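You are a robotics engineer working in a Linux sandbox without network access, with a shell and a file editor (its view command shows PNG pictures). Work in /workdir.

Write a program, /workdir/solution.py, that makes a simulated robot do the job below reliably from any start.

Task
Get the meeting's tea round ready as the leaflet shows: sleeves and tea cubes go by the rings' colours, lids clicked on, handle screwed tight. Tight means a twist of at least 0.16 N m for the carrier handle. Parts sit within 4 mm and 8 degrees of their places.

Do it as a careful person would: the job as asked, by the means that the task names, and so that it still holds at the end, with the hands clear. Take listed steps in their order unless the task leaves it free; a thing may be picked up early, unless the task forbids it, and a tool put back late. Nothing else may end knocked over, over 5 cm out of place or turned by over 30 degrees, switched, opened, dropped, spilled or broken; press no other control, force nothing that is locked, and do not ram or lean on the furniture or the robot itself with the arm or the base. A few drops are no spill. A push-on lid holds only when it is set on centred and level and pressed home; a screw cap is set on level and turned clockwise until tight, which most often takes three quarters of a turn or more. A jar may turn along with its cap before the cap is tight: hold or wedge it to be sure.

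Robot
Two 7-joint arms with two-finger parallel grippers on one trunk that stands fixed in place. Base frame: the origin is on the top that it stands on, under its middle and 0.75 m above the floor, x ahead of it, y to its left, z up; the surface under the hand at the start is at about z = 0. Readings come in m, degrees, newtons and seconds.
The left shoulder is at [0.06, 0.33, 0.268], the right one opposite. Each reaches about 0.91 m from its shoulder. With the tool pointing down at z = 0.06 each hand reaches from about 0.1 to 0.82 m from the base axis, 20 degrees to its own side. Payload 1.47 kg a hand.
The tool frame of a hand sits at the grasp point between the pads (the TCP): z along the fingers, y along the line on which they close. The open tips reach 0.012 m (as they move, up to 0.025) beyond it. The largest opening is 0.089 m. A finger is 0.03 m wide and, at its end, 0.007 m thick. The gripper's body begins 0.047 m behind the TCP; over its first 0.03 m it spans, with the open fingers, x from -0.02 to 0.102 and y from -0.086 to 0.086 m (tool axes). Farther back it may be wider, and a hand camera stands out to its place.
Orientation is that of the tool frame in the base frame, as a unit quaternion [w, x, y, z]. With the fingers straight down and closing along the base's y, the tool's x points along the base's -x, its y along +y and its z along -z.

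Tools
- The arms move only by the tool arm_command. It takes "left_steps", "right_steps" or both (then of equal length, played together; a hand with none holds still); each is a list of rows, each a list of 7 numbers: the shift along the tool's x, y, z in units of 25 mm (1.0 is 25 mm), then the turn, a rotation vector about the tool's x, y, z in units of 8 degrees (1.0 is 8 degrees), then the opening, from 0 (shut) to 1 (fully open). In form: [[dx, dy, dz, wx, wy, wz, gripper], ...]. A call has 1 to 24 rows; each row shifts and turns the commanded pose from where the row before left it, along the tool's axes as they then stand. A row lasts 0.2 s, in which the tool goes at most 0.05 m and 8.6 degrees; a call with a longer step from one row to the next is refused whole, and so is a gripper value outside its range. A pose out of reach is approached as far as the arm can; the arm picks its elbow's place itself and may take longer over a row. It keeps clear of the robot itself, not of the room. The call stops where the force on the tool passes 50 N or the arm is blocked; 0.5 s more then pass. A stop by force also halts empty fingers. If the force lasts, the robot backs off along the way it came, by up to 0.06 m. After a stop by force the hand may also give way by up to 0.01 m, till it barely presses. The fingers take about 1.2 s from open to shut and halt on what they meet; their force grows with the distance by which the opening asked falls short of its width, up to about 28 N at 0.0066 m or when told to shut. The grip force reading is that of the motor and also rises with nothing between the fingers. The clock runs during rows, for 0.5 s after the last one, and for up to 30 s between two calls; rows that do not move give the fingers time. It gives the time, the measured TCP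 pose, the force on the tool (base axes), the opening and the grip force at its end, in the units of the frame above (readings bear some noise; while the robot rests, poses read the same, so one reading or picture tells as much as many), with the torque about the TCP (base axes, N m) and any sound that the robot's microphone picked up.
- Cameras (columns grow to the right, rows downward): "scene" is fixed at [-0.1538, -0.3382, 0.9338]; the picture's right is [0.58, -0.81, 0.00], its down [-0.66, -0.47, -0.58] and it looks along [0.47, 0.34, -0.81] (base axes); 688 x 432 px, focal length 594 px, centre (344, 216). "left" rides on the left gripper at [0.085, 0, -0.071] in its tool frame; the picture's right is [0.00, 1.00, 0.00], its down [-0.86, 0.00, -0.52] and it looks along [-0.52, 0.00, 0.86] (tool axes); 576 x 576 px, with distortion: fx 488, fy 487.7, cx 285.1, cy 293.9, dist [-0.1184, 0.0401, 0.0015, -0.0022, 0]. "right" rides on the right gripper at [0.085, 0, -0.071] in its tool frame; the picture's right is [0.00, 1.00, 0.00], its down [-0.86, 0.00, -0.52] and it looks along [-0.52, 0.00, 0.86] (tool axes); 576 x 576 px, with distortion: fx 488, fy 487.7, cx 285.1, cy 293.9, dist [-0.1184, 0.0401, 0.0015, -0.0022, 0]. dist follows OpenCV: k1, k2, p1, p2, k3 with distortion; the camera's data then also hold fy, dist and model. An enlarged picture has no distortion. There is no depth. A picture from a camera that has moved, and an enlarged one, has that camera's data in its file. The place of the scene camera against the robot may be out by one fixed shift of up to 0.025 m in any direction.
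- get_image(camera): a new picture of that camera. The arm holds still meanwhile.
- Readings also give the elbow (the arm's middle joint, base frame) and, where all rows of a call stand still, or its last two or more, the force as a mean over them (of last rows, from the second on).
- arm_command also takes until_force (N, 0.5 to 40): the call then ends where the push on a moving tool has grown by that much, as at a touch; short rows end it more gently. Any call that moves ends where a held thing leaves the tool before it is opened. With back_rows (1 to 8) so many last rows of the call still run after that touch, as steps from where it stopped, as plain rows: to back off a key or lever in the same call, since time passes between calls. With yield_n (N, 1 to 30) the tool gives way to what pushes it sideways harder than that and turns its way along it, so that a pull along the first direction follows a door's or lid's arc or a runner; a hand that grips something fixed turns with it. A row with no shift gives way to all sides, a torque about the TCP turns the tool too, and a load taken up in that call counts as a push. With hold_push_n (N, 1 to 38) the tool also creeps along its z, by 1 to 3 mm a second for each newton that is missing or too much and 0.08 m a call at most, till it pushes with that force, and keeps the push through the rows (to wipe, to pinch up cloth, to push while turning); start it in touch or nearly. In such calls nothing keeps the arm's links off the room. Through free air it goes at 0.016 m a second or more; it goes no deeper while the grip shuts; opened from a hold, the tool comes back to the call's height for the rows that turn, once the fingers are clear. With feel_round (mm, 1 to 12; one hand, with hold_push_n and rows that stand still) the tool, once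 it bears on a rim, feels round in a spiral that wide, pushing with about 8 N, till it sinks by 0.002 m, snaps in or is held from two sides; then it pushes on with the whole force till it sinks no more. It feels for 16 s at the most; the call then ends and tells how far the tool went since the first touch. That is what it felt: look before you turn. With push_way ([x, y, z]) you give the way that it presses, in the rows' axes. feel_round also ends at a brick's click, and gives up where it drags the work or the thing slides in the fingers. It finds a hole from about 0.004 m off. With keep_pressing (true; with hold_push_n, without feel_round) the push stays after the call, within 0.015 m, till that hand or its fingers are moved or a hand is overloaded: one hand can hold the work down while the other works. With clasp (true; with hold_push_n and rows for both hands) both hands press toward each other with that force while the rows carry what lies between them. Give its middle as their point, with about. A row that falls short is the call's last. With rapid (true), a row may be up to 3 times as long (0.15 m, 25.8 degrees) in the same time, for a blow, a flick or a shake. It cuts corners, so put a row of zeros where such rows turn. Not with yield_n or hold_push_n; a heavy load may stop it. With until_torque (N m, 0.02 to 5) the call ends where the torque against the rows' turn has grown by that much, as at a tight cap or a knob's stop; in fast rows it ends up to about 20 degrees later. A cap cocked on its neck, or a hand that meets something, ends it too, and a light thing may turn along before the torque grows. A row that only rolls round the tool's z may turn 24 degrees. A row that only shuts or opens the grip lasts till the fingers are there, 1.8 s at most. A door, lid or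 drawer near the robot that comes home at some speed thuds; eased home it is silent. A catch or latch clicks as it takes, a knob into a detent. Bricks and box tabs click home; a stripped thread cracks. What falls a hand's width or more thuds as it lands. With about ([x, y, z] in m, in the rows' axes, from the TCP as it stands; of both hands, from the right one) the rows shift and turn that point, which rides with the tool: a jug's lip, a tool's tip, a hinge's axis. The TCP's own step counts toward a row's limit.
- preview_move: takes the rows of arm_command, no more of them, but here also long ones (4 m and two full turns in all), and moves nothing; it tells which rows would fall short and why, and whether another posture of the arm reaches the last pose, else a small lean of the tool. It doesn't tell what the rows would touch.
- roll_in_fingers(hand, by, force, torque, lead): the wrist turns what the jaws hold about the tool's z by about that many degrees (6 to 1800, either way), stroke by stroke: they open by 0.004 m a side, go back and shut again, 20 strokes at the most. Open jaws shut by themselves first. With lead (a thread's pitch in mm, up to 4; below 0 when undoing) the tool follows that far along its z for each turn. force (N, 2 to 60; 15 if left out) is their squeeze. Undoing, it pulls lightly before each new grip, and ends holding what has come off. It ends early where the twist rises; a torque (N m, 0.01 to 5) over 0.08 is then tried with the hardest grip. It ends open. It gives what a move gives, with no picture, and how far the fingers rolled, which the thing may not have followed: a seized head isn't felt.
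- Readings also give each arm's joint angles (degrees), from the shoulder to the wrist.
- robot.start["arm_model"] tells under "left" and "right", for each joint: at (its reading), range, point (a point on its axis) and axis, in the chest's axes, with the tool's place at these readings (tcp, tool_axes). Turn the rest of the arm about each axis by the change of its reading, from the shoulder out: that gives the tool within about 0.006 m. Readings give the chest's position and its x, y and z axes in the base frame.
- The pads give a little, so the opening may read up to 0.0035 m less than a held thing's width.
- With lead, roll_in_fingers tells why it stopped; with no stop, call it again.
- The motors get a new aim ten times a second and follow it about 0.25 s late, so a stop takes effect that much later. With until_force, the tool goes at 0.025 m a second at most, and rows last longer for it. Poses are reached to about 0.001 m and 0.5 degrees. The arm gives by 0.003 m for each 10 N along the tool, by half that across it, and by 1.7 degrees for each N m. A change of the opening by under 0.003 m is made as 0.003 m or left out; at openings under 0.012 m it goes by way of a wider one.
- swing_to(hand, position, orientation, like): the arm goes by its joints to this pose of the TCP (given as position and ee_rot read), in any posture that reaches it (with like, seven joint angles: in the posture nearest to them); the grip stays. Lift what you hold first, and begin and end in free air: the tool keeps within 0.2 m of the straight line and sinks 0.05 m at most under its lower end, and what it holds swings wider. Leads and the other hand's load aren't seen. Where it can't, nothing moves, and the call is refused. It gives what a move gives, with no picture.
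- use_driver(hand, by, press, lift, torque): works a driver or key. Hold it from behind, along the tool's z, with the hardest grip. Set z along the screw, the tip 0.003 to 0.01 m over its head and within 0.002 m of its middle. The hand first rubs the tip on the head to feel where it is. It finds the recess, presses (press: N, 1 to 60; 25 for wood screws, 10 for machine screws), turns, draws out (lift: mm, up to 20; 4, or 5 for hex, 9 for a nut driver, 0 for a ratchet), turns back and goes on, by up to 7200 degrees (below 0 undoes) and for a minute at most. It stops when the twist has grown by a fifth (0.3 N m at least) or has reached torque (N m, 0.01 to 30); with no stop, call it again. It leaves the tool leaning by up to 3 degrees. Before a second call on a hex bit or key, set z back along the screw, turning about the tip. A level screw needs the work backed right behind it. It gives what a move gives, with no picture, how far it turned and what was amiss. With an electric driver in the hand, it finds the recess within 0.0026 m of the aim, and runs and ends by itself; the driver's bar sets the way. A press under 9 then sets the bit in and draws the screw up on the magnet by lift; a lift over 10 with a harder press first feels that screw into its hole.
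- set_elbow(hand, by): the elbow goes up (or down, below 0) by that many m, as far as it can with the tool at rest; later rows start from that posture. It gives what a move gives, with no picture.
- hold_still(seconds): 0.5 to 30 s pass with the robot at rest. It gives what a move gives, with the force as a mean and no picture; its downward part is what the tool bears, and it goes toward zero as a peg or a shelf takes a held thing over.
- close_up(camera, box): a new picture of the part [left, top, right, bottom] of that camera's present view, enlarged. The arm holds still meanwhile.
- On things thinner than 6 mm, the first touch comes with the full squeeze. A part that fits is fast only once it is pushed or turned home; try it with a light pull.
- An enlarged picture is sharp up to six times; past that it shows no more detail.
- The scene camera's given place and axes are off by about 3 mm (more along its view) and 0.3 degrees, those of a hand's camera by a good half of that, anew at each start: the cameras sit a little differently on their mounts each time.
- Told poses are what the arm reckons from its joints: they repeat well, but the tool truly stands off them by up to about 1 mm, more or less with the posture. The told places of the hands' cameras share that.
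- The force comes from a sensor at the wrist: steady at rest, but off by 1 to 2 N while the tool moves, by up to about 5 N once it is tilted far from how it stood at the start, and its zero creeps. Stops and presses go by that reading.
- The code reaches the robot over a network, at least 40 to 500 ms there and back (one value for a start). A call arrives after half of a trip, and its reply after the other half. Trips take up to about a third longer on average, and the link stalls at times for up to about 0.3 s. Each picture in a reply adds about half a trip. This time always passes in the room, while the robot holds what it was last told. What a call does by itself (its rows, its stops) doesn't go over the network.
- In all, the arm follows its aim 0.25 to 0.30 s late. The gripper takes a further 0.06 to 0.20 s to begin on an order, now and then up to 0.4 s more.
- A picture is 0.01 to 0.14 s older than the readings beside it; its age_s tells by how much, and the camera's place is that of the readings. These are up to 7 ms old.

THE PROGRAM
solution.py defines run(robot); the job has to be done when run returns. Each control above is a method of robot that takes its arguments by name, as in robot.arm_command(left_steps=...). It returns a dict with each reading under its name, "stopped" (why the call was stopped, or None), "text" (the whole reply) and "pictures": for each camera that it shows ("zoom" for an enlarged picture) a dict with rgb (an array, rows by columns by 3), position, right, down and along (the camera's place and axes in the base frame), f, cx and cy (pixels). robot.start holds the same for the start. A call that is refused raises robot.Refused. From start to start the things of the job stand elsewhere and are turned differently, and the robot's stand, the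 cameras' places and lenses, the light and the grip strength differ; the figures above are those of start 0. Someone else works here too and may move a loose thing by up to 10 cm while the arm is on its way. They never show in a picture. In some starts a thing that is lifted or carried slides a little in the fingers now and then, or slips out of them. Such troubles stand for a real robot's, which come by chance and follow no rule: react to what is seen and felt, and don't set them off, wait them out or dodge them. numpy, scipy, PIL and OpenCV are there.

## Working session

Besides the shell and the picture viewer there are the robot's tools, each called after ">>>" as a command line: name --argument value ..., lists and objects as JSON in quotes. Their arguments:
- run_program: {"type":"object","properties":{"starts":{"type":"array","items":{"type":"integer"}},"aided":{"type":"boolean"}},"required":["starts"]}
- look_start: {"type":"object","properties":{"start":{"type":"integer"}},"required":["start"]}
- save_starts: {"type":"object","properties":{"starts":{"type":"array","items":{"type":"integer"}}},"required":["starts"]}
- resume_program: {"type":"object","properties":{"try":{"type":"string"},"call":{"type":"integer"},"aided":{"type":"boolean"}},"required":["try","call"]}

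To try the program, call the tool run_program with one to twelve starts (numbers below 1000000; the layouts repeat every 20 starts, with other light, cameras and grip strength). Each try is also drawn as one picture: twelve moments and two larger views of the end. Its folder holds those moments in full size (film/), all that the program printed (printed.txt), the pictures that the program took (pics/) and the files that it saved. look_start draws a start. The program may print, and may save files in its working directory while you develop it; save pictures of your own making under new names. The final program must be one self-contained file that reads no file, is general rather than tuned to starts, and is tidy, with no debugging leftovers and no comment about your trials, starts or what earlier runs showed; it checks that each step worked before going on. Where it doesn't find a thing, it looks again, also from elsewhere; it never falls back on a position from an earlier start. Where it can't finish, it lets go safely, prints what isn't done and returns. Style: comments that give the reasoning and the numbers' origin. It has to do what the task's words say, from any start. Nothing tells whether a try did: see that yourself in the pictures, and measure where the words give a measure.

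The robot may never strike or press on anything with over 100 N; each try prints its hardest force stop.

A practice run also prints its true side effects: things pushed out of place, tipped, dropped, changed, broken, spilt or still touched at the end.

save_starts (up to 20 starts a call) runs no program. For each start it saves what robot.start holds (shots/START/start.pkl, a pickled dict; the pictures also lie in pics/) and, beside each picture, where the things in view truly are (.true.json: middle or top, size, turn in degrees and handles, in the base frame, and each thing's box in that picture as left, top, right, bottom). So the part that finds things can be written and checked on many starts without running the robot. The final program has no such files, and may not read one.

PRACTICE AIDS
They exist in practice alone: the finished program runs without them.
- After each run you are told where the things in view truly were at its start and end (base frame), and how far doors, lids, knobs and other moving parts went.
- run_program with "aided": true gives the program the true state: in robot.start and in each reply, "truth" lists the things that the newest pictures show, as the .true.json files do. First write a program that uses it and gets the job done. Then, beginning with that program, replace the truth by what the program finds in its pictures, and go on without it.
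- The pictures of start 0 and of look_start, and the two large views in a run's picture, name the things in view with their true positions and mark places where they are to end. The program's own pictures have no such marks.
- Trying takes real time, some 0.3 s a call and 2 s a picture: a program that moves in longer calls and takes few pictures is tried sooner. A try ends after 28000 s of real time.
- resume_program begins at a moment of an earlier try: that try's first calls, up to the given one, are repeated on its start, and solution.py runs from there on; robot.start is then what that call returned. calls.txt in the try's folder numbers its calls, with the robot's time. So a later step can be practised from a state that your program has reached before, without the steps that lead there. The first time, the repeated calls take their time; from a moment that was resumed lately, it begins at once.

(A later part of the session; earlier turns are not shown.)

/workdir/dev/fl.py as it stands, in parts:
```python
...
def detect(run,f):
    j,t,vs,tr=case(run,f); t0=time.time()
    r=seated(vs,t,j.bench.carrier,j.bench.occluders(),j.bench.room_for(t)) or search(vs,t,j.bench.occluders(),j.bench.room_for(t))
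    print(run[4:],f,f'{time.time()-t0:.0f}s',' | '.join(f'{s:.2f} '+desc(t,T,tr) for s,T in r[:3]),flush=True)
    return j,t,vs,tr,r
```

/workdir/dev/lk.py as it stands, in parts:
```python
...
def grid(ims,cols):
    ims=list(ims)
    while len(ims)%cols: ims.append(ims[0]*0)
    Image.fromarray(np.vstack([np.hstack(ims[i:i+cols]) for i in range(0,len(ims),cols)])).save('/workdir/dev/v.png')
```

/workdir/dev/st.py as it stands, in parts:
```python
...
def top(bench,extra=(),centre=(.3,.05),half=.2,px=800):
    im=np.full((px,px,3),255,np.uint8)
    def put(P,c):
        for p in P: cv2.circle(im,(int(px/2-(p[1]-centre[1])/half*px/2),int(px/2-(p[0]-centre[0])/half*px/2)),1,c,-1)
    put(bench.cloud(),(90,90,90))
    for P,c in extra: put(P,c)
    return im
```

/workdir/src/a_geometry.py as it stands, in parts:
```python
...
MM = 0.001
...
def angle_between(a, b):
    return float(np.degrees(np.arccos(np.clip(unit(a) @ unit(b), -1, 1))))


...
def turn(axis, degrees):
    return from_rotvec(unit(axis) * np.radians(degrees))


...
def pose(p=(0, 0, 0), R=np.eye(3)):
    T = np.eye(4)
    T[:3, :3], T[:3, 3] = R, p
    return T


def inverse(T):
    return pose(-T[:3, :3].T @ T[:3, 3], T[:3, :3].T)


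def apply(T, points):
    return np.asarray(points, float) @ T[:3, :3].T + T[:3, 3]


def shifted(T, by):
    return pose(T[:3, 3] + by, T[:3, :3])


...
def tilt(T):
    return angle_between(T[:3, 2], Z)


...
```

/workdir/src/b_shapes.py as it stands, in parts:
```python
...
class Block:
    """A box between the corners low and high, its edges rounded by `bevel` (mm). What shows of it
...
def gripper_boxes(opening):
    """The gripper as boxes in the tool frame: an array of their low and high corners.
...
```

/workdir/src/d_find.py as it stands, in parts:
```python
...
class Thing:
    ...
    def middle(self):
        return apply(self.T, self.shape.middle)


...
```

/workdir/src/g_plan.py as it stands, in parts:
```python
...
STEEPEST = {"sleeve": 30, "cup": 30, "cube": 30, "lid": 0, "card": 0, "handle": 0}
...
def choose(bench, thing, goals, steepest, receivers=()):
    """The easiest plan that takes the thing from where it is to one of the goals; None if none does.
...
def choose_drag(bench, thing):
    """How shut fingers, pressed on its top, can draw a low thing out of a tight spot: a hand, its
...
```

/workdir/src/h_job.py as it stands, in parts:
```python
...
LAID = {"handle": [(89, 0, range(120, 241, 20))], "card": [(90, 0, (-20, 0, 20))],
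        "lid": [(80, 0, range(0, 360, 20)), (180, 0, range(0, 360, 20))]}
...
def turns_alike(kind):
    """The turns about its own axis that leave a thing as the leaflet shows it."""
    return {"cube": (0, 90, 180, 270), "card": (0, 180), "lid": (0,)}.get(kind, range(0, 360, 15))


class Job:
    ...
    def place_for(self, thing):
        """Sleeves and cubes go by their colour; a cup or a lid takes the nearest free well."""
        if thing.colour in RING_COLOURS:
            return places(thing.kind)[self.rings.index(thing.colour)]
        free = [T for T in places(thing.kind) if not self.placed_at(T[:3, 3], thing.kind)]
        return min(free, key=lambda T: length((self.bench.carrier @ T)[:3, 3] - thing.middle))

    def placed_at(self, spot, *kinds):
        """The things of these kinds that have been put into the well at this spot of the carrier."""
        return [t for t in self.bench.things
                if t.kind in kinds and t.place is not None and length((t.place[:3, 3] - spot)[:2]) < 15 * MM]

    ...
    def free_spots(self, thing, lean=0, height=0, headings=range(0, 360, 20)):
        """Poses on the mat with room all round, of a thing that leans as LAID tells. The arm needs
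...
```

```bash
cd /workdir && cat src/c_view.py src/d_find.py | cut -c1-140 | head -420
```

```text
# ------------------------------------------------------------------------- pictures and fitting

def camera_pose(picture):
    axes = np.array([picture["right"], picture["down"], picture["along"]], float).T
    return pose(picture["position"], Rotation.from_matrix(axes).as_matrix())


class View:
    """One picture of a hand camera, with where it was taken from."""

    def __init__(self, picture, tool, opening, mount=np.eye(4), gains=np.ones(3)):
        self.told, self.tool = camera_pose(picture), tool
        self.focal = np.array([picture["f"], picture.get("fy", picture["f"])], float)
        # The told centre counts from the picture's corner, array indices from a pixel's middle.
        self.centre = np.array([picture["cx"], picture["cy"]]) - 0.5
        self.lens = np.array(picture.get("dist", np.zeros(5)), float)
        self.raw = np.asarray(picture["rgb"], np.uint8)
        self.fingers = gripper_boxes(opening)[:10] + np.array([[-1.0], [1.0]]) * MM
        self.counted = np.ones(self.raw.shape[:2], np.uint8)        # the pixels whose edges count
        self.adjust(mount, gains)

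    def adjust(self, mount, gains):
        """Apply the camera's calibration: how it sits on its mount, and its colour cast."""
        self.T = self.told @ mount
        self.eye = self.T[:3, 3]
        self.rgb = cv2.GaussianBlur(self.raw * np.float32(gains), (0, 0), 0.8)
        # The square root evens out the contrast of edges in bright and in dark places.
        self.tone = np.sqrt(self.rgb / max(float(np.median(self.rgb)), 20.0))
        self.layers = {}

    def project(self, points):
        local = apply(inverse(self.T), points)
        x, y = np.clip(local[..., :2] / np.maximum(local[..., 2:], 1e-3), -1.5, 1.5).T
        k1, k2, p1, p2, k3 = self.lens
        r2 = x * x + y * y
        bend = 1 + r2 * (k1 + r2 * (k2 + r2 * k3))
        return np.stack([x * bend + 2 * p1 * x * y + p2 * (r2 + 2 * x * x),
                         y * bend + p1 * (r2 + 2 * y * y) + 2 * p2 * x * y], -1) * self.focal + self.centre

    def rays(self, pixels):
        flat = ((np.reshape(pixels, (-1, 1, 2)) - self.centre) / self.focal).astype(float)
        flat = cv2.undistortPoints(flat, np.eye(3), self.lens)[:, 0]
        return unit(np.c_[flat, np.ones(len(flat))]) @ self.T[:3, :3].T

    def at_height(self, pixels, height):
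        rays = self.rays(pixels)
        return self.eye + rays * ((height - self.eye[2]) / np.minimum(rays[:, 2], -1e-3))[:, None]

    def pixel_size(self, point):
        return length(point - self.eye) / self.focal[0]

    def sees(self, points, others=()):
        """Which points lie in the picture, with no finger and none of the others in front."""
        pixels = self.project(points)
        seen = ((pixels > 3) & (pixels < np.array(self.rgb.shape[1::-1]) - 4)).all(1)
        back = inverse(self.tool)
        seen &= ~crosses(self.fingers, apply(back, points), apply(back, self.eye))
        ways = unit(points - self.eye)
        for shape, T in others:
            toward = apply(T, shape.middle) - self.eye
            near = seen & (toward @ toward - (ways @ toward) ** 2 < (0.55 * shape.size) ** 2)
            if near.any():
                back = inverse(T)
                seen[near] = ~shape.hides(apply(back, points[near]), apply(back, self.eye))
        return seen

    def sample(self, image, pixels):
        pixels = np.asarray(pixels, np.float32)
        grid = pixels.reshape(len(pixels), -1, 2)
        values = cv2.remap(image, grid, None, cv2.INTER_LINEAR, borderMode=cv2.BORDER_REPLICATE)
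        return values.reshape(*pixels.shape[:-1], -1)


# What to weigh red, green and blue with, to tell how strongly a pixel leans toward each colour.
TINTS = {"red": (1, -1, 0), "green": (-1, 1, 0), "blue": (-1, 0, 1), "yellow": (0, 1, -1), "orange": (1, 0, -1)}

# A step of this much a pixel in View.tone counts as a clear edge; the grain stays under half of it.
CLEAR_EDGE = 0.012


def with_labels(view, T, others, colour):
    """The cube at T with its labels, each running the way along which its face is paler."""
    eye, labels = apply(inverse(T), view.eye), []
    ends = np.array(list(itertools.product((-8.5, -6.5, 6.5, 8.5), (-2, 0, 2)))) * MM
    for k in range(3):
        normal, *axes = np.roll(np.eye(3), -k, 0) * np.sign(eye[k])
        if unit(eye - normal * CUBE.high) @ normal > 0.25:
            ways = np.array([axes, axes[::-1]])
            points = apply(T, normal * CUBE.high + ends @ ways).reshape(-1, 3)
            seen = view.sees(points, others).reshape(2, -1)
            if seen.sum(1).min() > 2:
                rgb = view.sample(view.rgb, view.project(points))
                tints = (rgb @ TINTS[colour] / (rgb.sum(1) + 12)).reshape(2, -1)
                labels.append((normal, *ways[np.argmin((tints * seen).sum(1) / seen.sum(1))]))
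    return Labelled(labels)


def match_edges(view, shape, T, reach, others=(), colour=None):
    """Pair the shape's edges with those in the picture, up to `reach` pixels to either side.

    Gives the points (shape's frame), their edges' normals in the picture, the pixels where the
    edges were found, and how clear each is (0 to 1). With a colour, only a step from that colour
    to less of it counts, in the edge's own direction, which keeps print from being taken for edges.
    """
    if shape is CUBE:
        shape = with_labels(view, T, others, colour)
    local, tangents = shape.edges(apply(inverse(T), view.eye))
    points = apply(T, local)
    seen = view.sees(points, others) & (view.sample(view.counted, view.project(points))[:, 0] > 0)
    local, points, tangents = local[seen], points[seen], tangents[seen] @ T[:3, :3].T
    if len(local) == 0:
        return local, np.zeros((0, 2)), np.zeros((0, 2)), np.zeros(0)
    pixels = view.project(points)
    along = unit(view.project(points + 0.1 * MM * tangents) - pixels)
    normals = np.stack([along[:, 1], -along[:, 0]], 1)
    steps = np.arange(-np.ceil(reach) - 2, np.ceil(reach) + 2.01, 0.5)
    line = pixels[:, None] + steps[:, None] * normals[:, None]
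    image = view.tone if colour is None else view.rgb
    profile = sum(view.sample(image, line + k * along[:, None]) for k in (-2, -1, 0, 1, 2)) / 5
    slope = profile[:, 2:] - profile[:, :-2]
    if colour is None:
        slope = np.sqrt((slope ** 2).mean(2))
    else:
        slope = np.maximum(-slope @ TINTS[colour], 0) / (profile.sum(2).mean(1, keepdims=True) + 12)
    before, here, after, steps = slope[:, :-2], slope[:, 1:-1], slope[:, 2:], steps[2:-2]
    peaks = (here >= before) & (here > after)
    merit = peaks * np.sqrt(np.minimum(here, 4 * CLEAR_EDGE)) * np.exp(-(steps / reach) ** 2)
    pick = np.arange(len(local)), merit.argmax(1)
    bend = np.minimum(before[pick] - 2 * here[pick] + after[pick], -1e-9)
    offset = steps[pick[1]] + np.clip(0.25 * (before[pick] - after[pick]) / bend, -0.5, 0.5)
    clear = peaks[pick] * np.clip(2 * here[pick] / CLEAR_EDGE - 0.6, 0, 1)
    return local, normals, pixels + offset[:, None] * normals, clear


def misses(view, T, match):
    local, normals, found, _ = match
    return ((view.project(apply(T, local)) - found) * normals).sum(1)


def support(views, shape, T, others=(), colour=None):
    """The share of the shape's visible edges that the pictures bear out, and how many there are."""
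    borne = count = 0
    for view in views:
        slack = max(1.2, 0.5 * MM / view.pixel_size(T[:3, 3]))
        match = match_edges(view, shape, T, 2 * slack, others, colour)
        if len(match[0]):
            borne += (match[3] * (np.abs(misses(view, T, match)) < slack)).sum()
            count += len(match[0])
    return borne / max(count, 1), count


def fit(views, shape, T, give, reach=4 * MM, others=(), colour=None, axes=np.eye(3)):
    """Move the shape from the pose T until its edges lie on those in the pictures.

    `give` tells how far it is expected to shift along (mm) and turn about the axes, which settles
    what the pictures leave open.
    """
    both = np.kron(np.eye(2), axes)
    stiffness = both @ np.diag(np.r_[np.array(give[:3]) * MM, np.radians(give[3:])] ** -2) @ both.T
    moved = np.zeros(6)
    for share in (1, 1, 0.7, 0.5, 0.35, 0.25, 0, 0):
        rows, errors, weights, scales = [], [], [], []
        middle = apply(T, shape.middle)
        for view in views:
            pixels = max(share * reach / view.pixel_size(middle), 2.0)
            match = match_edges(view, shape, T, pixels, others, colour)
            if len(match[0]) == 0:
                continue
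            points = apply(T, match[0])
            here = view.project(points)
            pull = np.stack([((view.project(points + 0.01 * MM * axis) - here) * match[1]).sum(1)
                             for axis in (X, Y, Z)], 1) / (0.01 * MM)
            rows.append(np.c_[pull, np.cross(points - middle, pull)])
            errors.append(((here - match[2]) * match[1]).sum(1))
            weights.append(match[3])
            scales.append(np.full(len(points), 0.35 * pixels))
        if not rows:
            break
        J, e, w, scale = np.vstack(rows), np.hstack(errors), np.hstack(weights), np.hstack(scales)
        step = np.zeros(6)
        for _ in range(4):
            # Neighbouring points err alike, so each counts as if it were off by two pixels.
            robust = w / (1 + ((e + J @ step) / scale) ** 2) / 4
            step = -np.linalg.solve(J.T @ (robust[:, None] * J) + stiffness, J.T @ (robust * e) + stiffness @ moved)
        moved += step
        T = shifted(turned(T, from_rotvec(step[3:]), middle), step[:3])
    return T


def fit_carrier(view, T, give, others=()):
    """The carrier's score and pose near T. A ring's two edges lie 6 mm apart and may be taken for
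    each other, so a poor fit is begun again from a little aside."""
    fits = []
    for aside in itertools.product((0, -5 * MM, 5 * MM), (0, -5 * MM, 5 * MM), (0,)):
        fitted = fit([view], CARRIER, shifted(T, aside), give, 3 * MM, others)
        fits.append((support([view], CARRIER, fitted, others)[0], fitted))
        if fits[-1][0] > 0.75:
            break
    return max(fits, key=lambda f: f[0])


def calibrate(views, carrier):
    """From pictures of the carrier taken all round: how the camera sits on its mount, and where
    the carrier stands as this arm reckons. Both are solved together, as the rings stay put."""
    matches = [match_edges(view, CARRIER, fit_carrier(view, carrier, (20, 20, 20, 5, 5, 5))[1], 2.0) for view in views]

    def solution(x):
        return (pose(x[:3] * MM, from_rotvec(np.radians(x[3:6]))),
                pose(carrier[:3, 3] + x[6:9] * MM, from_rotvec(np.radians(x[9:])) @ carrier[:3, :3]))

    def residuals(x):
        mount, T = solution(x)
        for view in views:
            view.T = view.told @ mount
        # What each may be off by (mm and degrees): the mount as the robot's data tell, the carrier
        # freely on the mat but hardly in height or tilt.
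        leeway = np.array([2, 2, 2, 0.3, 0.3, 0.3, 20, 20, 0.3, 0.2, 0.2, 10])
        return np.hstack([m[3] * misses(view, T, m) / 2 for view, m in zip(views, matches)] + [x / leeway])

    return solution(least_squares(residuals, np.zeros(12), loss="soft_l1", f_scale=1.0).x)


# ------------------------------------------------------------------------------- finding things

# Hue (from, to) and saturation (from, to), once the carrier's face has been made grey. The table
# has the yellow things' hue but only 0.35 of saturation.
COLOURS = {"red": (-20, 11, 0.42, 1), "green": (90, 165, 0.2, 1), "blue": (200, 240, 0.36, 1),
           "yellow": (35, 60, 0.56, 1), "orange": (13, 28, 0.64, 1), "wood": (14, 33, 0.36, 0.68)}
RING_COLOURS = ("green", "blue", "red", "yellow")
SHAPES = {"sleeve": SLEEVE, "cup": CUP, "cube": CUBE, "lid": LID, "card": CARD, "handle": HANDLE}
# How far a thing's axis leans when it rests: standing, lying on its flank, or upside down.
RESTS = {"sleeve": (0, 83), "cup": (0, 81.4), "cube": (0,), "lid": (0, 180), "card": (0, 90), "handle": (0, 89)}
WIDEST = {"sleeve": (29, 28), "cup": (29.9, 59), "lid": (32.5, 3)}      # radius and height of that circle, mm
KNOB = 111 * MM * Z         # the middle of the handle's wooden knob
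FLOORS = 0, MAT_TOP, CARRIER_TOP
HEIGHTS = np.array([16, 42, 68, 94]) * MM       # at which a fallen thing is sought: from the mat to the lids

# In the leaflet's order, in mm: how high each kind's origin ends over the carrier's face, how far
# it sinks to get there from where it is clear of what takes it, and from how near it counts as
# having gone in. A centred lid stops 1 mm short of home, one that is off by 2 mm bears on the rim
# 3 mm higher. The handle slips 12 mm over the stud before its thread starts.
SEATS = {"sleeve": (-6, 6, 3), "cup": (-22, 44, 5), "cube": (-5, 55, 0), "lid": (33.5, 4.5, 2.2),
         "card": (0, 12, 3), "handle": (0, 16.5, 8)}


def places(kind):
    """Where such things belong, as poses in the carrier's frame. The lids' sip marks point to the card's side."""
    spots = {"card": [CARRIER.SLOT * (1, 1, 0)], "handle": [np.zeros(3)]}.get(kind, CARRIER.WELLS)
    return [pose(spot + SEATS[kind][0] * MM * Z, turn(Z, 180 * (kind == "lid"))) for spot in spots]


class Thing:
    def __init__(self, kind, colour):
        self.kind, self.colour, self.shape = kind, colour, SHAPES[kind]
        self.T = None           # where it was last seen
        self.lost = True        # it is not known to be there
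        self.place = None       # the pose in the carrier's frame that it has been put into
        self.tries = []         # the tool's pose at each try to take it
        self.failures = 0
        self.missed = False     # it was sought everywhere in vain
        self.fallen = False     # it may lie any way up, and on top of other things
        self.refuted = []       # where it seemed to have fallen to, till it was looked at from close by
        # Printed things are fitted by their colour's outline.
        self.tint = colour if kind in ("cube", "card") else None

    def lose(self, T):
        """It was last at T, and may have fallen anyhow from there."""
        self.T, self.lost, self.fallen, self.missed, self.refuted = T, True, True, False, []

    def outline(self, T):
        return STANDING_CARD if self.kind == "card" and tilt(T) < 20 else self.shape

    @property
    def name(self):
        return f"{self.colour} {self.kind}" if self.colour in RING_COLOURS else self.kind

    @property
    def middle(self):
        return apply(self.T, self.shape.middle)


def is_colour(rgb, colour):
    hsv = cv2.cvtColor(np.float32(rgb).reshape(1, -1, 3), cv2.COLOR_RGB2HSV)[0]
    low, high, pale, full = COLOURS[colour]
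    match = ((hsv[:, 0] - low) % 360 <= high - low) & (hsv[:, 1] >= pale) & (hsv[:, 1] <= full) & (hsv[:, 2] > 14)
    return match.reshape(np.shape(rgb)[:-1])


def colours_at(view, points, others=()):
    seen = view.sees(points, others)
    return view.sample(view.rgb, view.project(points))[seen]


def edge_planes(view):
    """For every edge pixel: its ray, and the normal of the plane through the eye and that edge."""
    if "edges" not in view.layers:
        dx, dy = (cv2.Sobel(view.tone, cv2.CV_32F, *d, scale=1 / 8) for d in ((1, 0), (0, 1)))
        scale = 100 / CLEAR_EDGE
        rows, columns = np.nonzero(cv2.Canny(np.int16(dx * scale), np.int16(dy * scale), 70, 130, L2gradient=True))
        xx, xy, yy = (cv2.GaussianBlur((a * b).sum(2), (0, 0), 1.5)[rows, columns]
                      for a, b in ((dx, dx), (dx, dy), (dy, dy)))
        across = 0.5 * np.arctan2(2 * xy, xx - yy)
        pixels = np.stack([columns, rows], 1).astype(float)
        rays = view.rays(pixels)
        planes = unit(np.cross(rays, view.rays(pixels + np.stack([-np.sin(across), np.cos(across)], 1))))
        view.layers["edges"] = pixels, rays, planes
    return view.layers["edges"]


def leaning(*angles, apart=10):
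    """Directions that lean from upright by these angles, about so many degrees apart."""
    return [turn(Z, a) @ turn(Y, lean) @ Z for lean in angles
            for a in np.linspace(0, 360, max(1, int(360 / apart * np.sin(np.radians(lean)))), endpoint=False)]


def find_circles(view, radius, height, normals, within=None, count=12):
    """Centres and normals of circles of this radius whose centre lies at this height.

    Each edge pixel within the mask votes for the two centres from which such a circle would touch it.
    """
    pixels, rays, planes = edge_planes(view)
    keep = rays[:, 2] < -0.3
    if within is not None:
        keep &= within[pixels[:, 1].astype(int), pixels[:, 0].astype(int)] > 0
    rays, planes = rays[keep], planes[keep]
    cell, size = 2 * MM, 500
    corner = view.eye[:2] - cell * size / 2
    layers = []
    for normal in normals:
        out = np.cross(unit(np.cross(normal, planes)), normal) * radius
        votes = np.zeros(size * size)
        for side in (-1, 1):
            reach = (height + side * out[:, 2] - view.eye[2]) / rays[:, 2]
            i, j = np.floor((view.eye[:2] + reach[:, None] * rays[:, :2] - side * out[:, :2] - corner) / cell).T
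            inside = (i >= 0) & (i < size) & (j >= 0) & (j < size)
            votes += np.bincount((i * size + j)[inside].astype(int), reach[inside], size * size)
        layers.append(cv2.GaussianBlur(np.float32(votes).reshape(size, size), (0, 0), 0.8))
    best = np.max(layers, 0) / (view.focal[0] * 2 * np.pi * radius)
    peaks = np.argwhere((best == cv2.dilate(best, np.ones((11, 11), np.uint8))) & (best > 0.025))
    peaks = sorted(peaks, key=lambda p: -best[tuple(p)])[:count]
    return [(np.r_[corner + (p + 0.5) * cell, height], normals[int(np.argmax([v[tuple(p)] for v in layers]))])
            for p in peaks]


def find_blobs(view, colour, height, smallest, largest):
    """Middles of the patches of a colour whose area (mm2) fits, taken to lie at this height."""
    mask = cv2.morphologyEx(np.uint8(is_colour(view.rgb, colour)), cv2.MORPH_OPEN, np.ones((2, 2), np.uint8))
    # Closing by 8 mm joins the halves of a face that its label parts.
    bridge = int(8 * MM * view.focal[0] / max(view.eye[2] - height, 0.08)) | 1
    mask = cv2.morphologyEx(mask, cv2.MORPH_CLOSE, cv2.getStructuringElement(cv2.MORPH_ELLIPSE, (bridge, bridge)))
    found = []
    for contour in cv2.findContours(mask, cv2.RETR_EXTERNAL, cv2.CHAIN_APPROX_SIMPLE)[0]:
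        moments = cv2.moments(cv2.convexHull(contour))
        if moments["m00"] > 20:
            middle = view.at_height([moments["m10"] / moments["m00"], moments["m01"] / moments["m00"]], height)[0]
            if smallest < moments["m00"] * (view.pixel_size(middle) / MM) ** 2 < largest:
                found.append(middle)
    return found


def find_carrier(view, loads=()):
    """The carrier's pose from its four rings; its slot is the darkest of the four sides. loads:
    what stands in it, as (shape, pose in its frame)."""
    rings = [c for c, _ in find_circles(view, CARRIER.RING[1], CARRIER_TOP, [Z])]
    pitch = length(CARRIER.WELLS[0] - CARRIER.WELLS[1])
    best, found = 0.6, None
    for a, b in itertools.permutations(rings, 2):
        if abs(length(a - b) - pitch) < 5 * MM:
            R = turn(Z, heading(b - a))
            T = fit([view], CARRIER, pose((a + b) / 2 + R @ Y * pitch / 2, R), (20, 20, 10, 2, 2, 10), 5 * MM)
            share, count = support([view], CARRIER, T, [(shape, T @ place) for shape, place in loads])
            if share > best and count > (150 if loads else 300):
                best, found = share, T
    if found is None:
        return None

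    def brightness(T):
        seen = colours_at(view, apply(T, CARRIER.SLOT + np.linspace(-0.02, 0.02, 9)[:, None] * Y))
        return seen.mean() if len(seen) else np.inf

    return min((pose([*found[:2, 3], CARRIER_TOP], turn(Z, heading(found[:3, 0]) + a)) for a in (0, 90, 180, 270)),
               key=brightness)


def white_balance(views, carrier):
    """Gains that make the carrier's face grey."""
    face = apply(carrier, circle(22 * MM, 0, 16)[0])
    grey = np.median(np.vstack([view.sample(view.raw, view.project(face)) for view in views]), 0)
    return grey.mean() / grey


def ring_colour(views, carrier, well):
    ring = apply(carrier, well + circle(np.mean(CARRIER.RING), 0, 24)[0])
    seen = np.vstack([colours_at(view, ring) for view in views])
    return max(RING_COLOURS, key=lambda colour: is_colour(seen, colour).sum())


def guesses(view, kind, colour):
    """Places in the picture where such a thing may lie, each as a list of poses to try."""
    def hung(rim, circles):
        return [[pose(centre - rim * up, turn_onto(Z, up)) for up in (normal, Z)] for centre, normal in circles]

    if kind == "sleeve":
        coloured = cv2.dilate(np.uint8(is_colour(view.rgb, colour)), np.ones((5, 5), np.uint8))
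        return hung(28 * MM, find_circles(view, 29 * MM, 35 * MM, leaning(0, 10), coloured, 4))
    if kind == "cup":
        return hung(CUP.bead[1], find_circles(view, CUP.bead[0], 64 * MM, leaning(0, 10, 20)))
    if kind == "lid":
        return hung(5 * MM, find_circles(view, 32.5 * MM, 12 * MM, leaning(0, 10), count=16))
    if kind == "cube":
        return [cube_poses(middle) for middle in find_blobs(view, colour, 18 * MM, 250, 1700)]
    if kind == "card":
        return [[pose(middle - 28 * MM * Z, turn(Z, a)) for a in range(0, 180, 15)]
                for middle in find_blobs(view, colour, 36 * MM, 100, 3500)]
    turns = [turn(Z, a) @ turn(Y, 90) for a in range(0, 360, 4)]
    lying = [[pose(knob - R @ KNOB, R) for R in turns] for knob in find_blobs(view, "wood", 20 * MM, 400, 2000)]
    return lying + [[pose(knob - KNOB)] for knob in find_blobs(view, "wood", MAT_TOP + KNOB[2], 400, 2000)]


def unexplained(view, others):
```

```bash
cd /workdir && sed -n 195,421p src/d_find.py; cat dev/fl.py dev/st.py dev/lk.py dev/sum.py dev/ds.py dev/ed.py
```

```text
    return lying + [[pose(knob - KNOB)] for knob in find_blobs(view, "wood", MAT_TOP + KNOB[2], 400, 2000)]


def unexplained(view, others):
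    """The view without the edges of the known things."""
    view = copy.copy(view)
    view.counted = view.counted.copy()
    for shape, T in others:
        if shape is CARRIER or shape in SHAPES.values():
            points = apply(T, shape.edges(apply(inverse(T), view.eye))[0])
            for column, row in view.project(points[view.sees(points, others)]):
                cv2.circle(view.counted, (round(column), round(row)), 3, 0, -1)
    return view


def fallen_rounds(view, thing):
    """Guesses for a sleeve, cup or lid that lies anyhow. An ellipse in a picture may be a circle
    that leans toward the eye or away from it, and either face may show."""
    radius, rim = np.array(WIDEST[thing.kind]) * MM
    for height in HEIGHTS:
        for centre, normal in find_circles(view, radius, height, leaning(*range(0, 80, 12)), view.counted, 4):
            ups = [side * n for n in (normal, turn(centre - view.eye, 180) @ normal) for side in (1, -1)]
            yield [view], [pose(centre - rim * up, turn_onto(Z, up)) for up in ups
                           if angle_between(up, Z) < max(RESTS[thing.kind]) + 30]


def fallen_patches(view, views, thing):
    """Guesses for a cube, card or handle that lies anyhow, where its colour lies thickest. How
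    far off that is, the other picture tells if it shows the colour too."""
    def thickness(v):
        # Leaving out the known edges parts a cube from a ring of its colour that it touches.
        coloured = is_colour(v.rgb, thing.colour or "wood") * (v.counted if thing.kind == "cube" else 1)
        return cv2.GaussianBlur(np.float32(coloured), (0, 0), 25 if thing.kind == "card" else 12)

    if thing.kind == "cube":
        patch, turns = CUBE.middle, [turn_onto(Z, up) @ turn(Z, a) for up in leaning(0, 20, 40) for a in (0, 30, 60)]
    elif thing.kind == "card":
        leans = [turn(Y, a) @ turn(X, b) for a in (0, 25, 50, 70, 90) for b in (0, -25, 25, 90)]
        patch, turns = CARD.middle, [turn(Z, a) @ lean for a in range(0, 360, 15) for lean in leans]
    else:
        patch, turns = KNOB, [turn_onto(Z, up) for up in leaning(*range(0, 121, 6), apart=5)]
    thick = thickness(view)
    peaks = np.argwhere((thick == cv2.dilate(thick, np.ones((21, 21), np.uint8))) & (thick > 0.06))
    for row, column in sorted(peaks, key=lambda p: -thick[tuple(p)])[:2]:
        line = np.vstack([view.at_height([column, row], h * MM) for h in range(8, 150, 2)])
        agreed = sum((v.sample(thickness(v), v.project(line))[:, 0] for v in views if v is not view), np.zeros(1))
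        if agreed.max() > 0.06:
            yield views, [pose(line[agreed.argmax()] - R @ patch, R) for R in turns]
        else:
            for spot in (view.at_height([column, row], height)[0] for height in HEIGHTS):
                yield [view], [pose(spot - R @ patch, R) for R in turns]


def cube_poses(middle):
    """A cube lies flat, or askew on the mat's edge."""
    return [pose(middle, turn_onto(Z, up) @ turn(Z, a)) for up in [Z] + leaning(22)[::2] for a in (0, 30, 60)]


def looks_right(view, thing, T, others):
    """Whether the colours at the pose T are those of the thing. None where it isn't in sight."""
    def ring(radius, height):
        return colours_at(view, apply(T, circle(radius * MM, height * MM, 32)[0]), others)

    if thing.kind == "sleeve":
        rim = ring(29, 28)
        return is_colour(rim, thing.colour).mean() > 0.5 if len(rim) > 6 else None
    if thing.kind in ("cup", "lid"):
        rim, beside = (ring(29.9, 59.5), ring(36, 59.5)) if thing.kind == "cup" else (ring(28, 7), ring(38, 7))
        if min(len(rim), len(beside)) < 6:
            return None
        grey = np.median(np.ptp(rim, axis=1) / (rim.max(1) + 8)) < 0.3
        # In blue light the white rim outshines both the mat and the beige table.
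        brighter = np.median(rim[:, 2]) / np.median(beside[:, 2])
        return grey and (brighter > 1.1 if thing.kind == "cup" else brighter < 1.35)
    if thing.kind == "handle":
        knob = colours_at(view, apply(T, np.linspace(104, 118, 8)[:, None] * MM * Z), others)
        return is_colour(knob, "wood").mean() > 0.4 if len(knob) > 3 else None
    return True


# Pictures bear out an empty place by 0.35 or less, a thing that is about there by 0.6 or more, and
# its very pose by 0.8 or more.
GONE, SEEN, SURE = 0.35, 0.5, 0.78


def lowest(shape, T):
    return apply(T, shape.skin)[:, 2].min()


def judge(views, thing, T, others):
    """How well the pictures' edges bear out the thing at the pose T, from 0 to 1."""
    if any(shape is CARRIER and shape.buries(apply(inverse(S) @ T, thing.shape.skin)) for shape, S in others):
        return 0.0
    share, count = support(views, thing.outline(T), T, others, thing.tint)
    # A few edges may fit by chance, the more so when they are sought in every pose.
    enough = (20 if thing.tint else 70) * (2.5 if thing.lost and thing.fallen else 1)
    return share * min(1, count / enough) ** 2


def upright(view, thing, T):
    """The same pose told the right way up, where the thing's outline is alike either way. The
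    card has a dark line of print 10 mm from its top, and none at its foot."""
    if thing.kind == "cube":
        up = max((side * axis for axis in (X, Y, Z) for side in (-1, 1)), key=lambda axis: T[2, :3] @ axis)
        return T @ pose(R=turn_onto(Z, up))
    if thing.kind == "card" and tilt(T) > 45:
        face = 2 * np.sign(apply(inverse(T), view.eye)[0])
        bands = (np.array(list(itertools.product([face], range(-20, 21), (z - 1, z + 1)))) * MM for z in (36, 10))
        top, foot = (view.sample(view.rgb, view.project(apply(T, band))).mean() for band in bands)
        return T @ turned(np.eye(4), turn(X, 180 * (top > foot)), CARD.middle)
    return T


def resting(thing, T):
    """The nearest pose in which the thing would rest on a level floor."""
    up = T[2, :3]
    side = X * np.sign(up[0]) if thing.kind == "card" else turn(Z, heading(up)) @ X
    ups = [np.cos(a) * Z + np.sin(a) * side for a in np.radians(RESTS[thing.kind])]
    return turned(T, turn_onto(T[:3, :3] @ max(ups, key=up.dot), Z), apply(T, thing.shape.middle))


def best_pose(views, thing, starts, others, reach=4 * MM, floors=FLOORS):
    """The best of the fits from these starts, with its score. A picture tells tilt and distance
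    poorly, so a pose in which the thing rests squarely on one of the floors wins a near tie."""
    def rough(T):
        clear = np.hstack([match_edges(v, thing.outline(T), T, reach / v.pixel_size(T[:3, 3]), colour=thing.tint)[3]
                           for v in views])
        return clear.sum() / max(len(clear), 40)

    def fitted(T, sink, rock):
        T = fit(views, thing.outline(T), T, (20, 20, sink, rock, rock, 30), reach, others, thing.tint)
        T = upright(views[0], thing, T)
        # Among all the ways in which a fallen thing might lean, one is apt to fit by chance. The
        # card, though, falls where it is tight, and leans as often as not.
        odd = thing.fallen and thing.kind != "card" and angle_between(T[:3, 2], resting(thing, T)[:3, 2]) > 15
        return judge(views, thing, T, others) - 0.1 * odd, T

    starts = sorted(starts, key=rough)[-12 if thing.fallen else -6:] if len(starts) > 30 else starts
    score, T = max((fitted(T, 4, 15) for T in starts), key=lambda f: f[0])
    square = resting(thing, T)
    sight = apply(square, thing.shape.middle) - views[0].eye
    # A card stands only in its holder, on the mat, or in the slot.
    floors = [floor for floor in floors if floor > 0 or thing.outline(square) is not STANDING_CARD]
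    drop = min(np.array(floors) - lowest(thing.shape, square), key=abs)
    square_score, square = fitted(shifted(square, sight * drop / sight[2]), 0.2, 0.1)
    return (square_score, square) if square_score > score - 0.04 else (score, T)


def shaken(shape, T):
    """T and poses round it, to free a fit that has caught on a wrong edge."""
    middle = apply(T, shape.middle)
    return ([T] + [shifted(T, side * by * MM) for by in (4 * X, 4 * Y, 10 * Z) for side in (-1, 1)]
            + [turned(T, turn(axis, angle), middle) for axis in (X, Y) for angle in (-12, 12)])


def polished(views, thing, score, T, others, floors=FLOORS):
    """A middling fit, begun again from poses round it for as long as that helps."""
    for _ in range(3):
        again = best_pose(views, thing, shaken(thing.shape, T), others, 4 * MM, floors) if score < SURE else (0, T)
        if again[0] < score + 0.03:
            break
        score, T = again
    return score, T


def seated(views, thing, carrier, others, allowed):
    """Scores and poses of such things that have fallen right into one of their places. There their
    edges run close to those of what takes them, so only a very good fit counts."""
    found = []
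    for seat in (carrier @ T for T in places(thing.kind)):
        if allowed(apply(seat, thing.shape.middle)):
            score, T = best_pose(views, thing, shaken(thing.shape, seat), others, floors=[lowest(thing.shape, seat)])
            # A cup's rim fits its sleeve's too, but only by sinking through its seat.
            found += [(score, T)] * int(score > 0.8 and apply(T - seat, thing.shape.middle)[2] > -3 * MM)
    return sorted(found, key=lambda f: -f[0])


def search(views, thing, others, allowed):
    """The poses of all such things that the pictures show where `allowed` says, the surest first."""
    def weighed(views, starts, reach):
        """Wrong colours count against a fit, but can't outweigh edges that fit all round."""
        score, T = best_pose(views, thing, starts, others, reach)
        verdicts = [v for v in (looks_right(view, thing, T, others) for view in views) if v is not None]
        return score - 0.2 * (not verdicts or np.mean(verdicts) < 0.5), T

    views = [unexplained(view, others) for view in views] if thing.fallen else views
    leads = [([view], starts) for view in views for starts in guesses(view, thing.kind, thing.colour)]
    for view in views * thing.fallen:
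        leads += fallen_rounds(view, thing) if thing.kind in WIDEST else fallen_patches(view, views, thing)
    found, sure = [], []
    for witnesses, starts in leads:
        middle = np.mean([apply(T, thing.shape.middle) for T in starts], 0)
        if not allowed(middle) or any(length(middle - other) < 20 * MM for other in sure):
            continue
        score, T = weighed(witnesses, starts, 4 * MM)
        showing = [v for v in views if v.sees(apply(T, thing.shape.skin), others).mean() > 0.2]
        if score < GONE or not showing:
            continue
        score, T = weighed(showing, [T], 3 * MM)
        for _ in range(2):
            if thing.fallen and GONE < score < SURE:
                score, T = weighed(showing, shaken(thing.shape, T), 3 * MM)
        least, highest = (0.64, 0.1) if thing.fallen else (SEEN, MAT_TOP + 6 * MM)
        middle = apply(T, thing.shape.middle)
        if score > least and -6 * MM < lowest(thing.shape, T) < highest and allowed(middle):
            found.append((score, T))
            sure += [middle] * int(score > 0.8)
    kept = []
    for score, T in sorted(found, key=lambda f: -f[0]):
        if all(length(apply(T, thing.shape.middle) - apply(other, thing.shape.middle)) > 35 * MM for _, other in kept):
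            kept.append((score, T))
    return kept


def turned_to_mark(view, T):
    """A lid's pose with x toward its sip mark, a pale patch on 24 degrees of its top ring. None
    where a highlight drowns the mark: it is a fifth brighter at least, and nothing else is."""
    ring = apply(T, circle(23.2 * MM, 17 * MM, 120)[0])
    level = np.log(view.sample(view.rgb, view.project(ring)).mean(1) + 5)

    def step(side):
        return np.mean([np.roll(level, side * k) - np.roll(level, side * (k + 4)) for k in (1, 2, 3)], 0)

    paler = np.minimum(step(-1), step(1)) * view.sees(ring)
    return T @ pose(R=turn(Z, 3 * (np.argmax(paler) + 0.5))) if paler.max() > 0.2 else None


# offline harness for fallen things
exec(open('/workdir/dev/st.py').read())
NAME={'sleeve':'sleeve','cup':'small tea cup','cube':'cube','lid':'lid','card':'card','handle':'handle'}
def case(run,f):
    j=state(run,f'f{f}'); L=looks(run); calls=[c for c in L if c>f][:2]
    vs=[get_view(run,c,L) for c in calls[::-1]]
    name=[l for l in lines(run,f'state f{f}$')][0][5:].split('state')[0].replace('find','').strip()
    t=[t for t in j.bench.things if t.lost and t.name==name][0]
    j.bench.working={[h for h in j.bench.hands if h.side==L[calls[0]]['side']][0]}
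    return j,t,[v for v,_ in vs],vs[0][1]
def desc(t,T,tr):
    m=apply(T,t.shape.middle); s=f"{np.round(m*1000).astype(int).tolist()} t{tilt(T):.0f}"
    c=[(length(np.array(u['centre'])-m),u) for u in tr or [] if NAME[t.kind] in u['name'] and (t.colour not in RING_COLOURS or t.colour in u['name'])]
    if c:
        d,u=min(c,key=lambda a:a[0]); s+=f" d{d*1000:.0f} tt{u['tilt']}"
    return s
def cases(pat,kind):
    for run in sorted(glob.glob('/workdir/runs/'+pat)):
        run=run.split('/')[-1]; L=lines(run,'.')
        for a,b in zip(L,L[1:]):
            if 'DROP' in a and kind in a:
                k=[l for l in L[L.index(a):] if 'state f' in l][0]; yield run,int(k.split('state f')[1])
def detect(run,f):
    j,t,vs,tr=case(run,f); t0=time.time()
    r=seated(vs,t,j.bench.carrier,j.bench.occluders(),j.bench.room_for(t)) or search(vs,t,j.bench.occluders(),j.bench.room_for(t))
    print(run[4:],f,f'{time.time()-t0:.0f}s',' | '.join(f'{s:.2f} '+desc(t,T,tr) for s,T in r[:3]),flush=True)
    return j,t,vs,tr,r
exec(open('/workdir/dev/lk.py').read())
class _Un(pickle.Unpickler):
    def persistent_load(s,k): return None if k=="robot" else GRIPS[k[5:]] if k[:5]=="grip:" else globals()[k]
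def state(run,call):
    j=_Un(open(glob.glob(f'/workdir/runs/{run}')[0]+f'/states/{call}.pkl','rb')).load()
    for t in j.bench.things:
        for k,v in vars(Thing(t.kind,t.colour)).items(): t.__dict__.setdefault(k,v)
    return j
Hand.can_follow=lambda s,g:True
Bench.use=lambda s,h:None
def top(bench,extra=(),centre=(.3,.05),half=.2,px=800):
    im=np.full((px,px,3),255,np.uint8)
    def put(P,c):
        for p in P: cv2.circle(im,(int(px/2-(p[1]-centre[1])/half*px/2),int(px/2-(p[0]-centre[0])/half*px/2)),1,c,-1)
    put(bench.cloud(),(90,90,90))
    for P,c in extra: put(P,c)
    return im
# helpers to load the looks of a traced run
exec(open('/workdir/dev/v.py').read())
from pics import pic_of
import re,os
def looks(run):
    run=glob.glob(f'/workdir/runs/{run}')[0]; out={}
    with open(run+'/looks.pkl','rb') as f:
        while True:
            try: d=pickle.load(f)
            except EOFError: break
            out[d['call']]=d
    return out
def get_view(run,call,L=None):
    d=(L or looks(run))[call]
    return View(load(pic_of(run,call)),d['T'],d['opening'],d['mount'],d['gains']),d['truth']
def lines(run,pat):
    return [l for l in open(glob.glob(f'/workdir/runs/{run}')[0]+'/trace.txt') if re.search(pat,l)]
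def at(l): return np.array(json.loads(re.search(r'@(\[.*?\])',l).group(1)))/1000
def call_of(l): return int(re.search(r'#(\d+)',l).group(1))
def draw_match(v,shape,T,others=(),colour=None,scale=2,half=.05,g=1.3):
    im=cv2.resize(gam(v.raw,g),None,fx=scale,fy=scale,interpolation=cv2.INTER_CUBIC)
    slack=max(1.2,.5*MM/v.pixel_size(T[:3,3])); m=match_edges(v,shape,T,2*slack,others,colour)
    ok=m[3]*(np.abs(misses(v,T,m))<slack)
    for u,o,c in zip((v.project(apply(T,m[0]))+.5)*scale-.5,ok,m[3]):
        cv2.circle(im,(int(u[0]*16),int(u[1]*16)),20,(0,255,0) if o>.5 else (255,0,0) if c<.5 else (0,0,255),-1,cv2.LINE_AA,4)
    c=apply(T,shape.middle); r=half/v.pixel_size(c)*scale
    return cv2.resize(cv2.getRectSubPix(im,(int(2*r),int(2*r)),tuple(map(float,v.project(c)*scale))),(600,600),interpolation=cv2.INTER_AREA)
def grid(ims,cols):
    ims=list(ims)
    while len(ims)%cols: ims.append(ims[0]*0)
    Image.fromarray(np.vstack([np.hstack(ims[i:i+cols]) for i in range(0,len(ims),cols)])).save('/workdir/dev/v.png')
# short account of traced runs: only what is out of the ordinary
import sys,glob,re
for run in sorted(sum((glob.glob(f'/workdir/runs/{a}*') for a in sys.argv[1:]),[])):
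    print('==',run.split('/')[-1], open(run+'/printed.txt').read().strip()[:200])
    L=open(run+'/trace.txt').read().split('\n'); ok=0; worst=0
    for i,l in enumerate(L):
        m=re.search(r'=> .* OK ([\d.]+)',l)
        if m:
            ok+=1; worst=max(worst,float(m[1]))
            if float(m[1])>.6: print(l[:150])
            continue
        odd=any(k in l for k in ('FAILED','LOST','thud','left the tool','REFUSED','enter False','Traceback','Error','END','feel_round','crack','blocked','force on')) or ('search#' in l and 'found 18 missing []' not in l) or ('NONE' in l and 'handle' not in l)
        e=re.search(r'err\[(.*?)\] tt(\d+)',l); t=re.search(r' t(\d+) err',l)
        if e and ('inspect' in l or 'load' in l):
            v=[abs(float(x)) for x in e[1].split(',')]
            odd|=max(v[:2])>2.2 or v[2]>3 or (abs(int(t[1])-int(e[2]))>4 and 'cube' not in l)
        s=re.search(r'(inspect|load)#\d+ [a-z ]+ (?:[\d.]+ )?([\d.]+) @',l)
        if s and float(s[2])<.6 and not('load' in l and 'handle' in l): odd=True
        mv=re.search(r'moved \[(.*?)\]',l)
        if mv and max(abs(float(x)) for x in mv[1].split(','))>2: odd=True
        if odd: print(l[:170])
    print('   placed',ok,'worst',worst)
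# compact account of what followed each drop
import sys,glob,re
for run in sorted(sum((glob.glob(f'/workdir/runs/{a}*') for a in sys.argv[1:]),[])):
    print('==',run.split('/')[-1]); on=False; out=''
    for l in open(run+'/trace.txt'):
        t=l[5:].strip()
        if t.startswith('DROP') or 'left the tool' in t:
            if out: print(out)
            out=t if t.startswith('DROP') else 'SLIP'; on=True; continue
        if 'Error' in t or 'END' in t: print(out); out=''; print(t[:150])
        if not on: continue
        if t.startswith('find'): out+=' |'+t.split()[-1]
        elif t.startswith('search'):
            m=re.match(r"search#(\d+) cpu(\d+) found \[(.*)\] missing",t); f=re.sub(r"[a-z' ]*@|'| yaw-?\d+",'',m[3])
            out+=f" S{m[1]}/{m[2]}s:{f or '-'}"
        elif t.startswith('plan'): out+=' P:'+('none' if 'NONE' in t else re.search(r'lean(\S+)',t)[1])
        elif t.startswith('inspect'):
            m=re.match(r'inspect#(\d+) [a-z ]+ ([\d.]+) @(\S+) (t\d+)',t)
            if 'LOST' in t or float(m[2])<.7: out+=f" I{m[1]}={m[2]}{m[3]}{m[4]}"
        elif 'take FAILED' in t: out+=' X'
        elif t.startswith('=>'):
            out+=' '+t
            if ' OK' in t: print(out); out=''; on=False
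        elif t.startswith('GAVE') or t.startswith('REF') or 'blocked' in t: out+=' '+t[:50]
    if out: print(out)
def sub(path, old, new, count=1):
    path='/workdir/'+path
    s=open(path).read()
    assert old in s, (path, old[:80])
    open(path,'w').write(s.replace(old,new,count))
def between(path, a, b, new):
    """replace from the start of a up to (not including) b"""
    path='/workdir/'+path
    s=open(path).read(); i=s.index(a); j=len(s) if b is None else s.index(b,i+1)
    open(path,'w').write(s[:i]+new+s[j:])
```

```bash
cd /workdir && cat > /tmp/t1.py <<'EOF'
exec(open('/workdir/dev/fl.py').read())
import sys
C=[('028_start107',348),('028_start109',259),('028_start116',333),('028_start105',326),('028_start107',610),('028_start101',760),('028_start105',575),('028_start118',620)]
ims=[]
for run,f in C:
    j,t,vs,tr,r=detect(run,f)
    if not r: continue
    t.T=r[0][1]; t.lost=False
    b=j.bench; place=j.place_for(t); rec=j.placed_at(place[:3,3],'sleeve','cup','cube')
    t0=time.time()
    raised=shifted(b.carrier@place,36*MM*Z*(t.kind=='cube'))
    goals=[raised@pose(R=turn(Z,a)) for a in turns_alike(t.kind)]
    ch=choose(b,t,goals,STEEPEST[t.kind],rec); how='direct'
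    if not ch: ch=choose(b,t,j.free_spots(t),60); how='stand'
    for laid in LAID.get(t.kind,[]) if tilt(t.T)>15 else []:
        if not ch: ch=choose(b,t,j.free_spots(t,*laid),180); how='laid'
    ex=[(apply(t.T,t.shape.skin),(255,0,0))]
    print('   rel',np.round(apply(inverse(b.carrier),t.middle)*1000),end=' ')
    if ch:
        G=t.T@ch.hold; print('plan',how,ch.hand.side,'lean',round(angle_between(G[:3,2],-Z)),'aside',ch.grip.aside,f'{time.time()-t0:.1f}s')
        ex.append((apply(G,np.vstack([Block(*x).skin for x in gripper_boxes(ch.opening)[:4]/MM])),(0,0,255)))
    else:
        t1=time.time(); d=choose_drag(b,t)
        if d:
            h,T,s=d; print('drag',h.side,'lean',round(angle_between(T[:3,2],-Z)),np.round(s*1000),f'{t1-t0:.1f}+{time.time()-t1:.1f}s')
            ex.append((apply(T,np.vstack([Block(*x).skin for x in gripper_boxes(0)[:4]/MM])),(0,0,255))); ex.append((apply(t.T,t.shape.skin)+s,(0,160,0)))
        else: print('NOTHING',f'{t1-t0:.1f}+{time.time()-t1:.1f}s')
    ims.append(top(b,ex,centre=t.middle[:2],half=.15,px=400))
grid(ims,4)
EOF
python3 /tmp/t1.py
```

```text
start107 348 5s 0.83 [332, 164, 20] t0 d1 tt0
   rel [-49. 114. -16.] plan stand left lean 0 aside 0.009000000000000001 2.4s
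start109 259 7s 0.83 [300, -65, 20] t0 d2 tt90
   rel [ -82. -114.  -16.] drag right lean 0 [ 13. -48.   0.] 2.1+1.3s
start116 333 4s 0.94 [319, -159, 20] t0 d1 tt90
   rel [ -63. -108.  -16.] plan stand right lean 0 aside 0.009000000000000001 1.6s
start105 326 9s 0.91 [390, 82, 48] t0 d1 tt90
   rel [ 8. 31. 12.] drag left lean 15 [ 0. 90.  0.] 3.4+2.2s
start107 610 38s 0.88 [242, 82, 23] t89 d1 tt88
   rel [-140.   33.  -13.] drag right lean 0 [ -0. -90.   0.] 9.4+1.6s
start101 760 4s 0.89 [251, 105, 15] t109 d1 tt74
   rel [-132.    6.  -21.] drag right lean 0 [-13. -48.   0.] 1.0+2.0s
start105 575 1s 1.00 [271, 71, 30] t13 d1 tt13
   rel [-112.   22.   -6.] plan stand left lean 1 aside 0.0145 2.7s
start118 620 2s 0.91 [268, 158, 31] t18 d1 tt21
   rel [-114.    8.   -5.] plan stand left lean 6 aside 0.0145 2.7s
```

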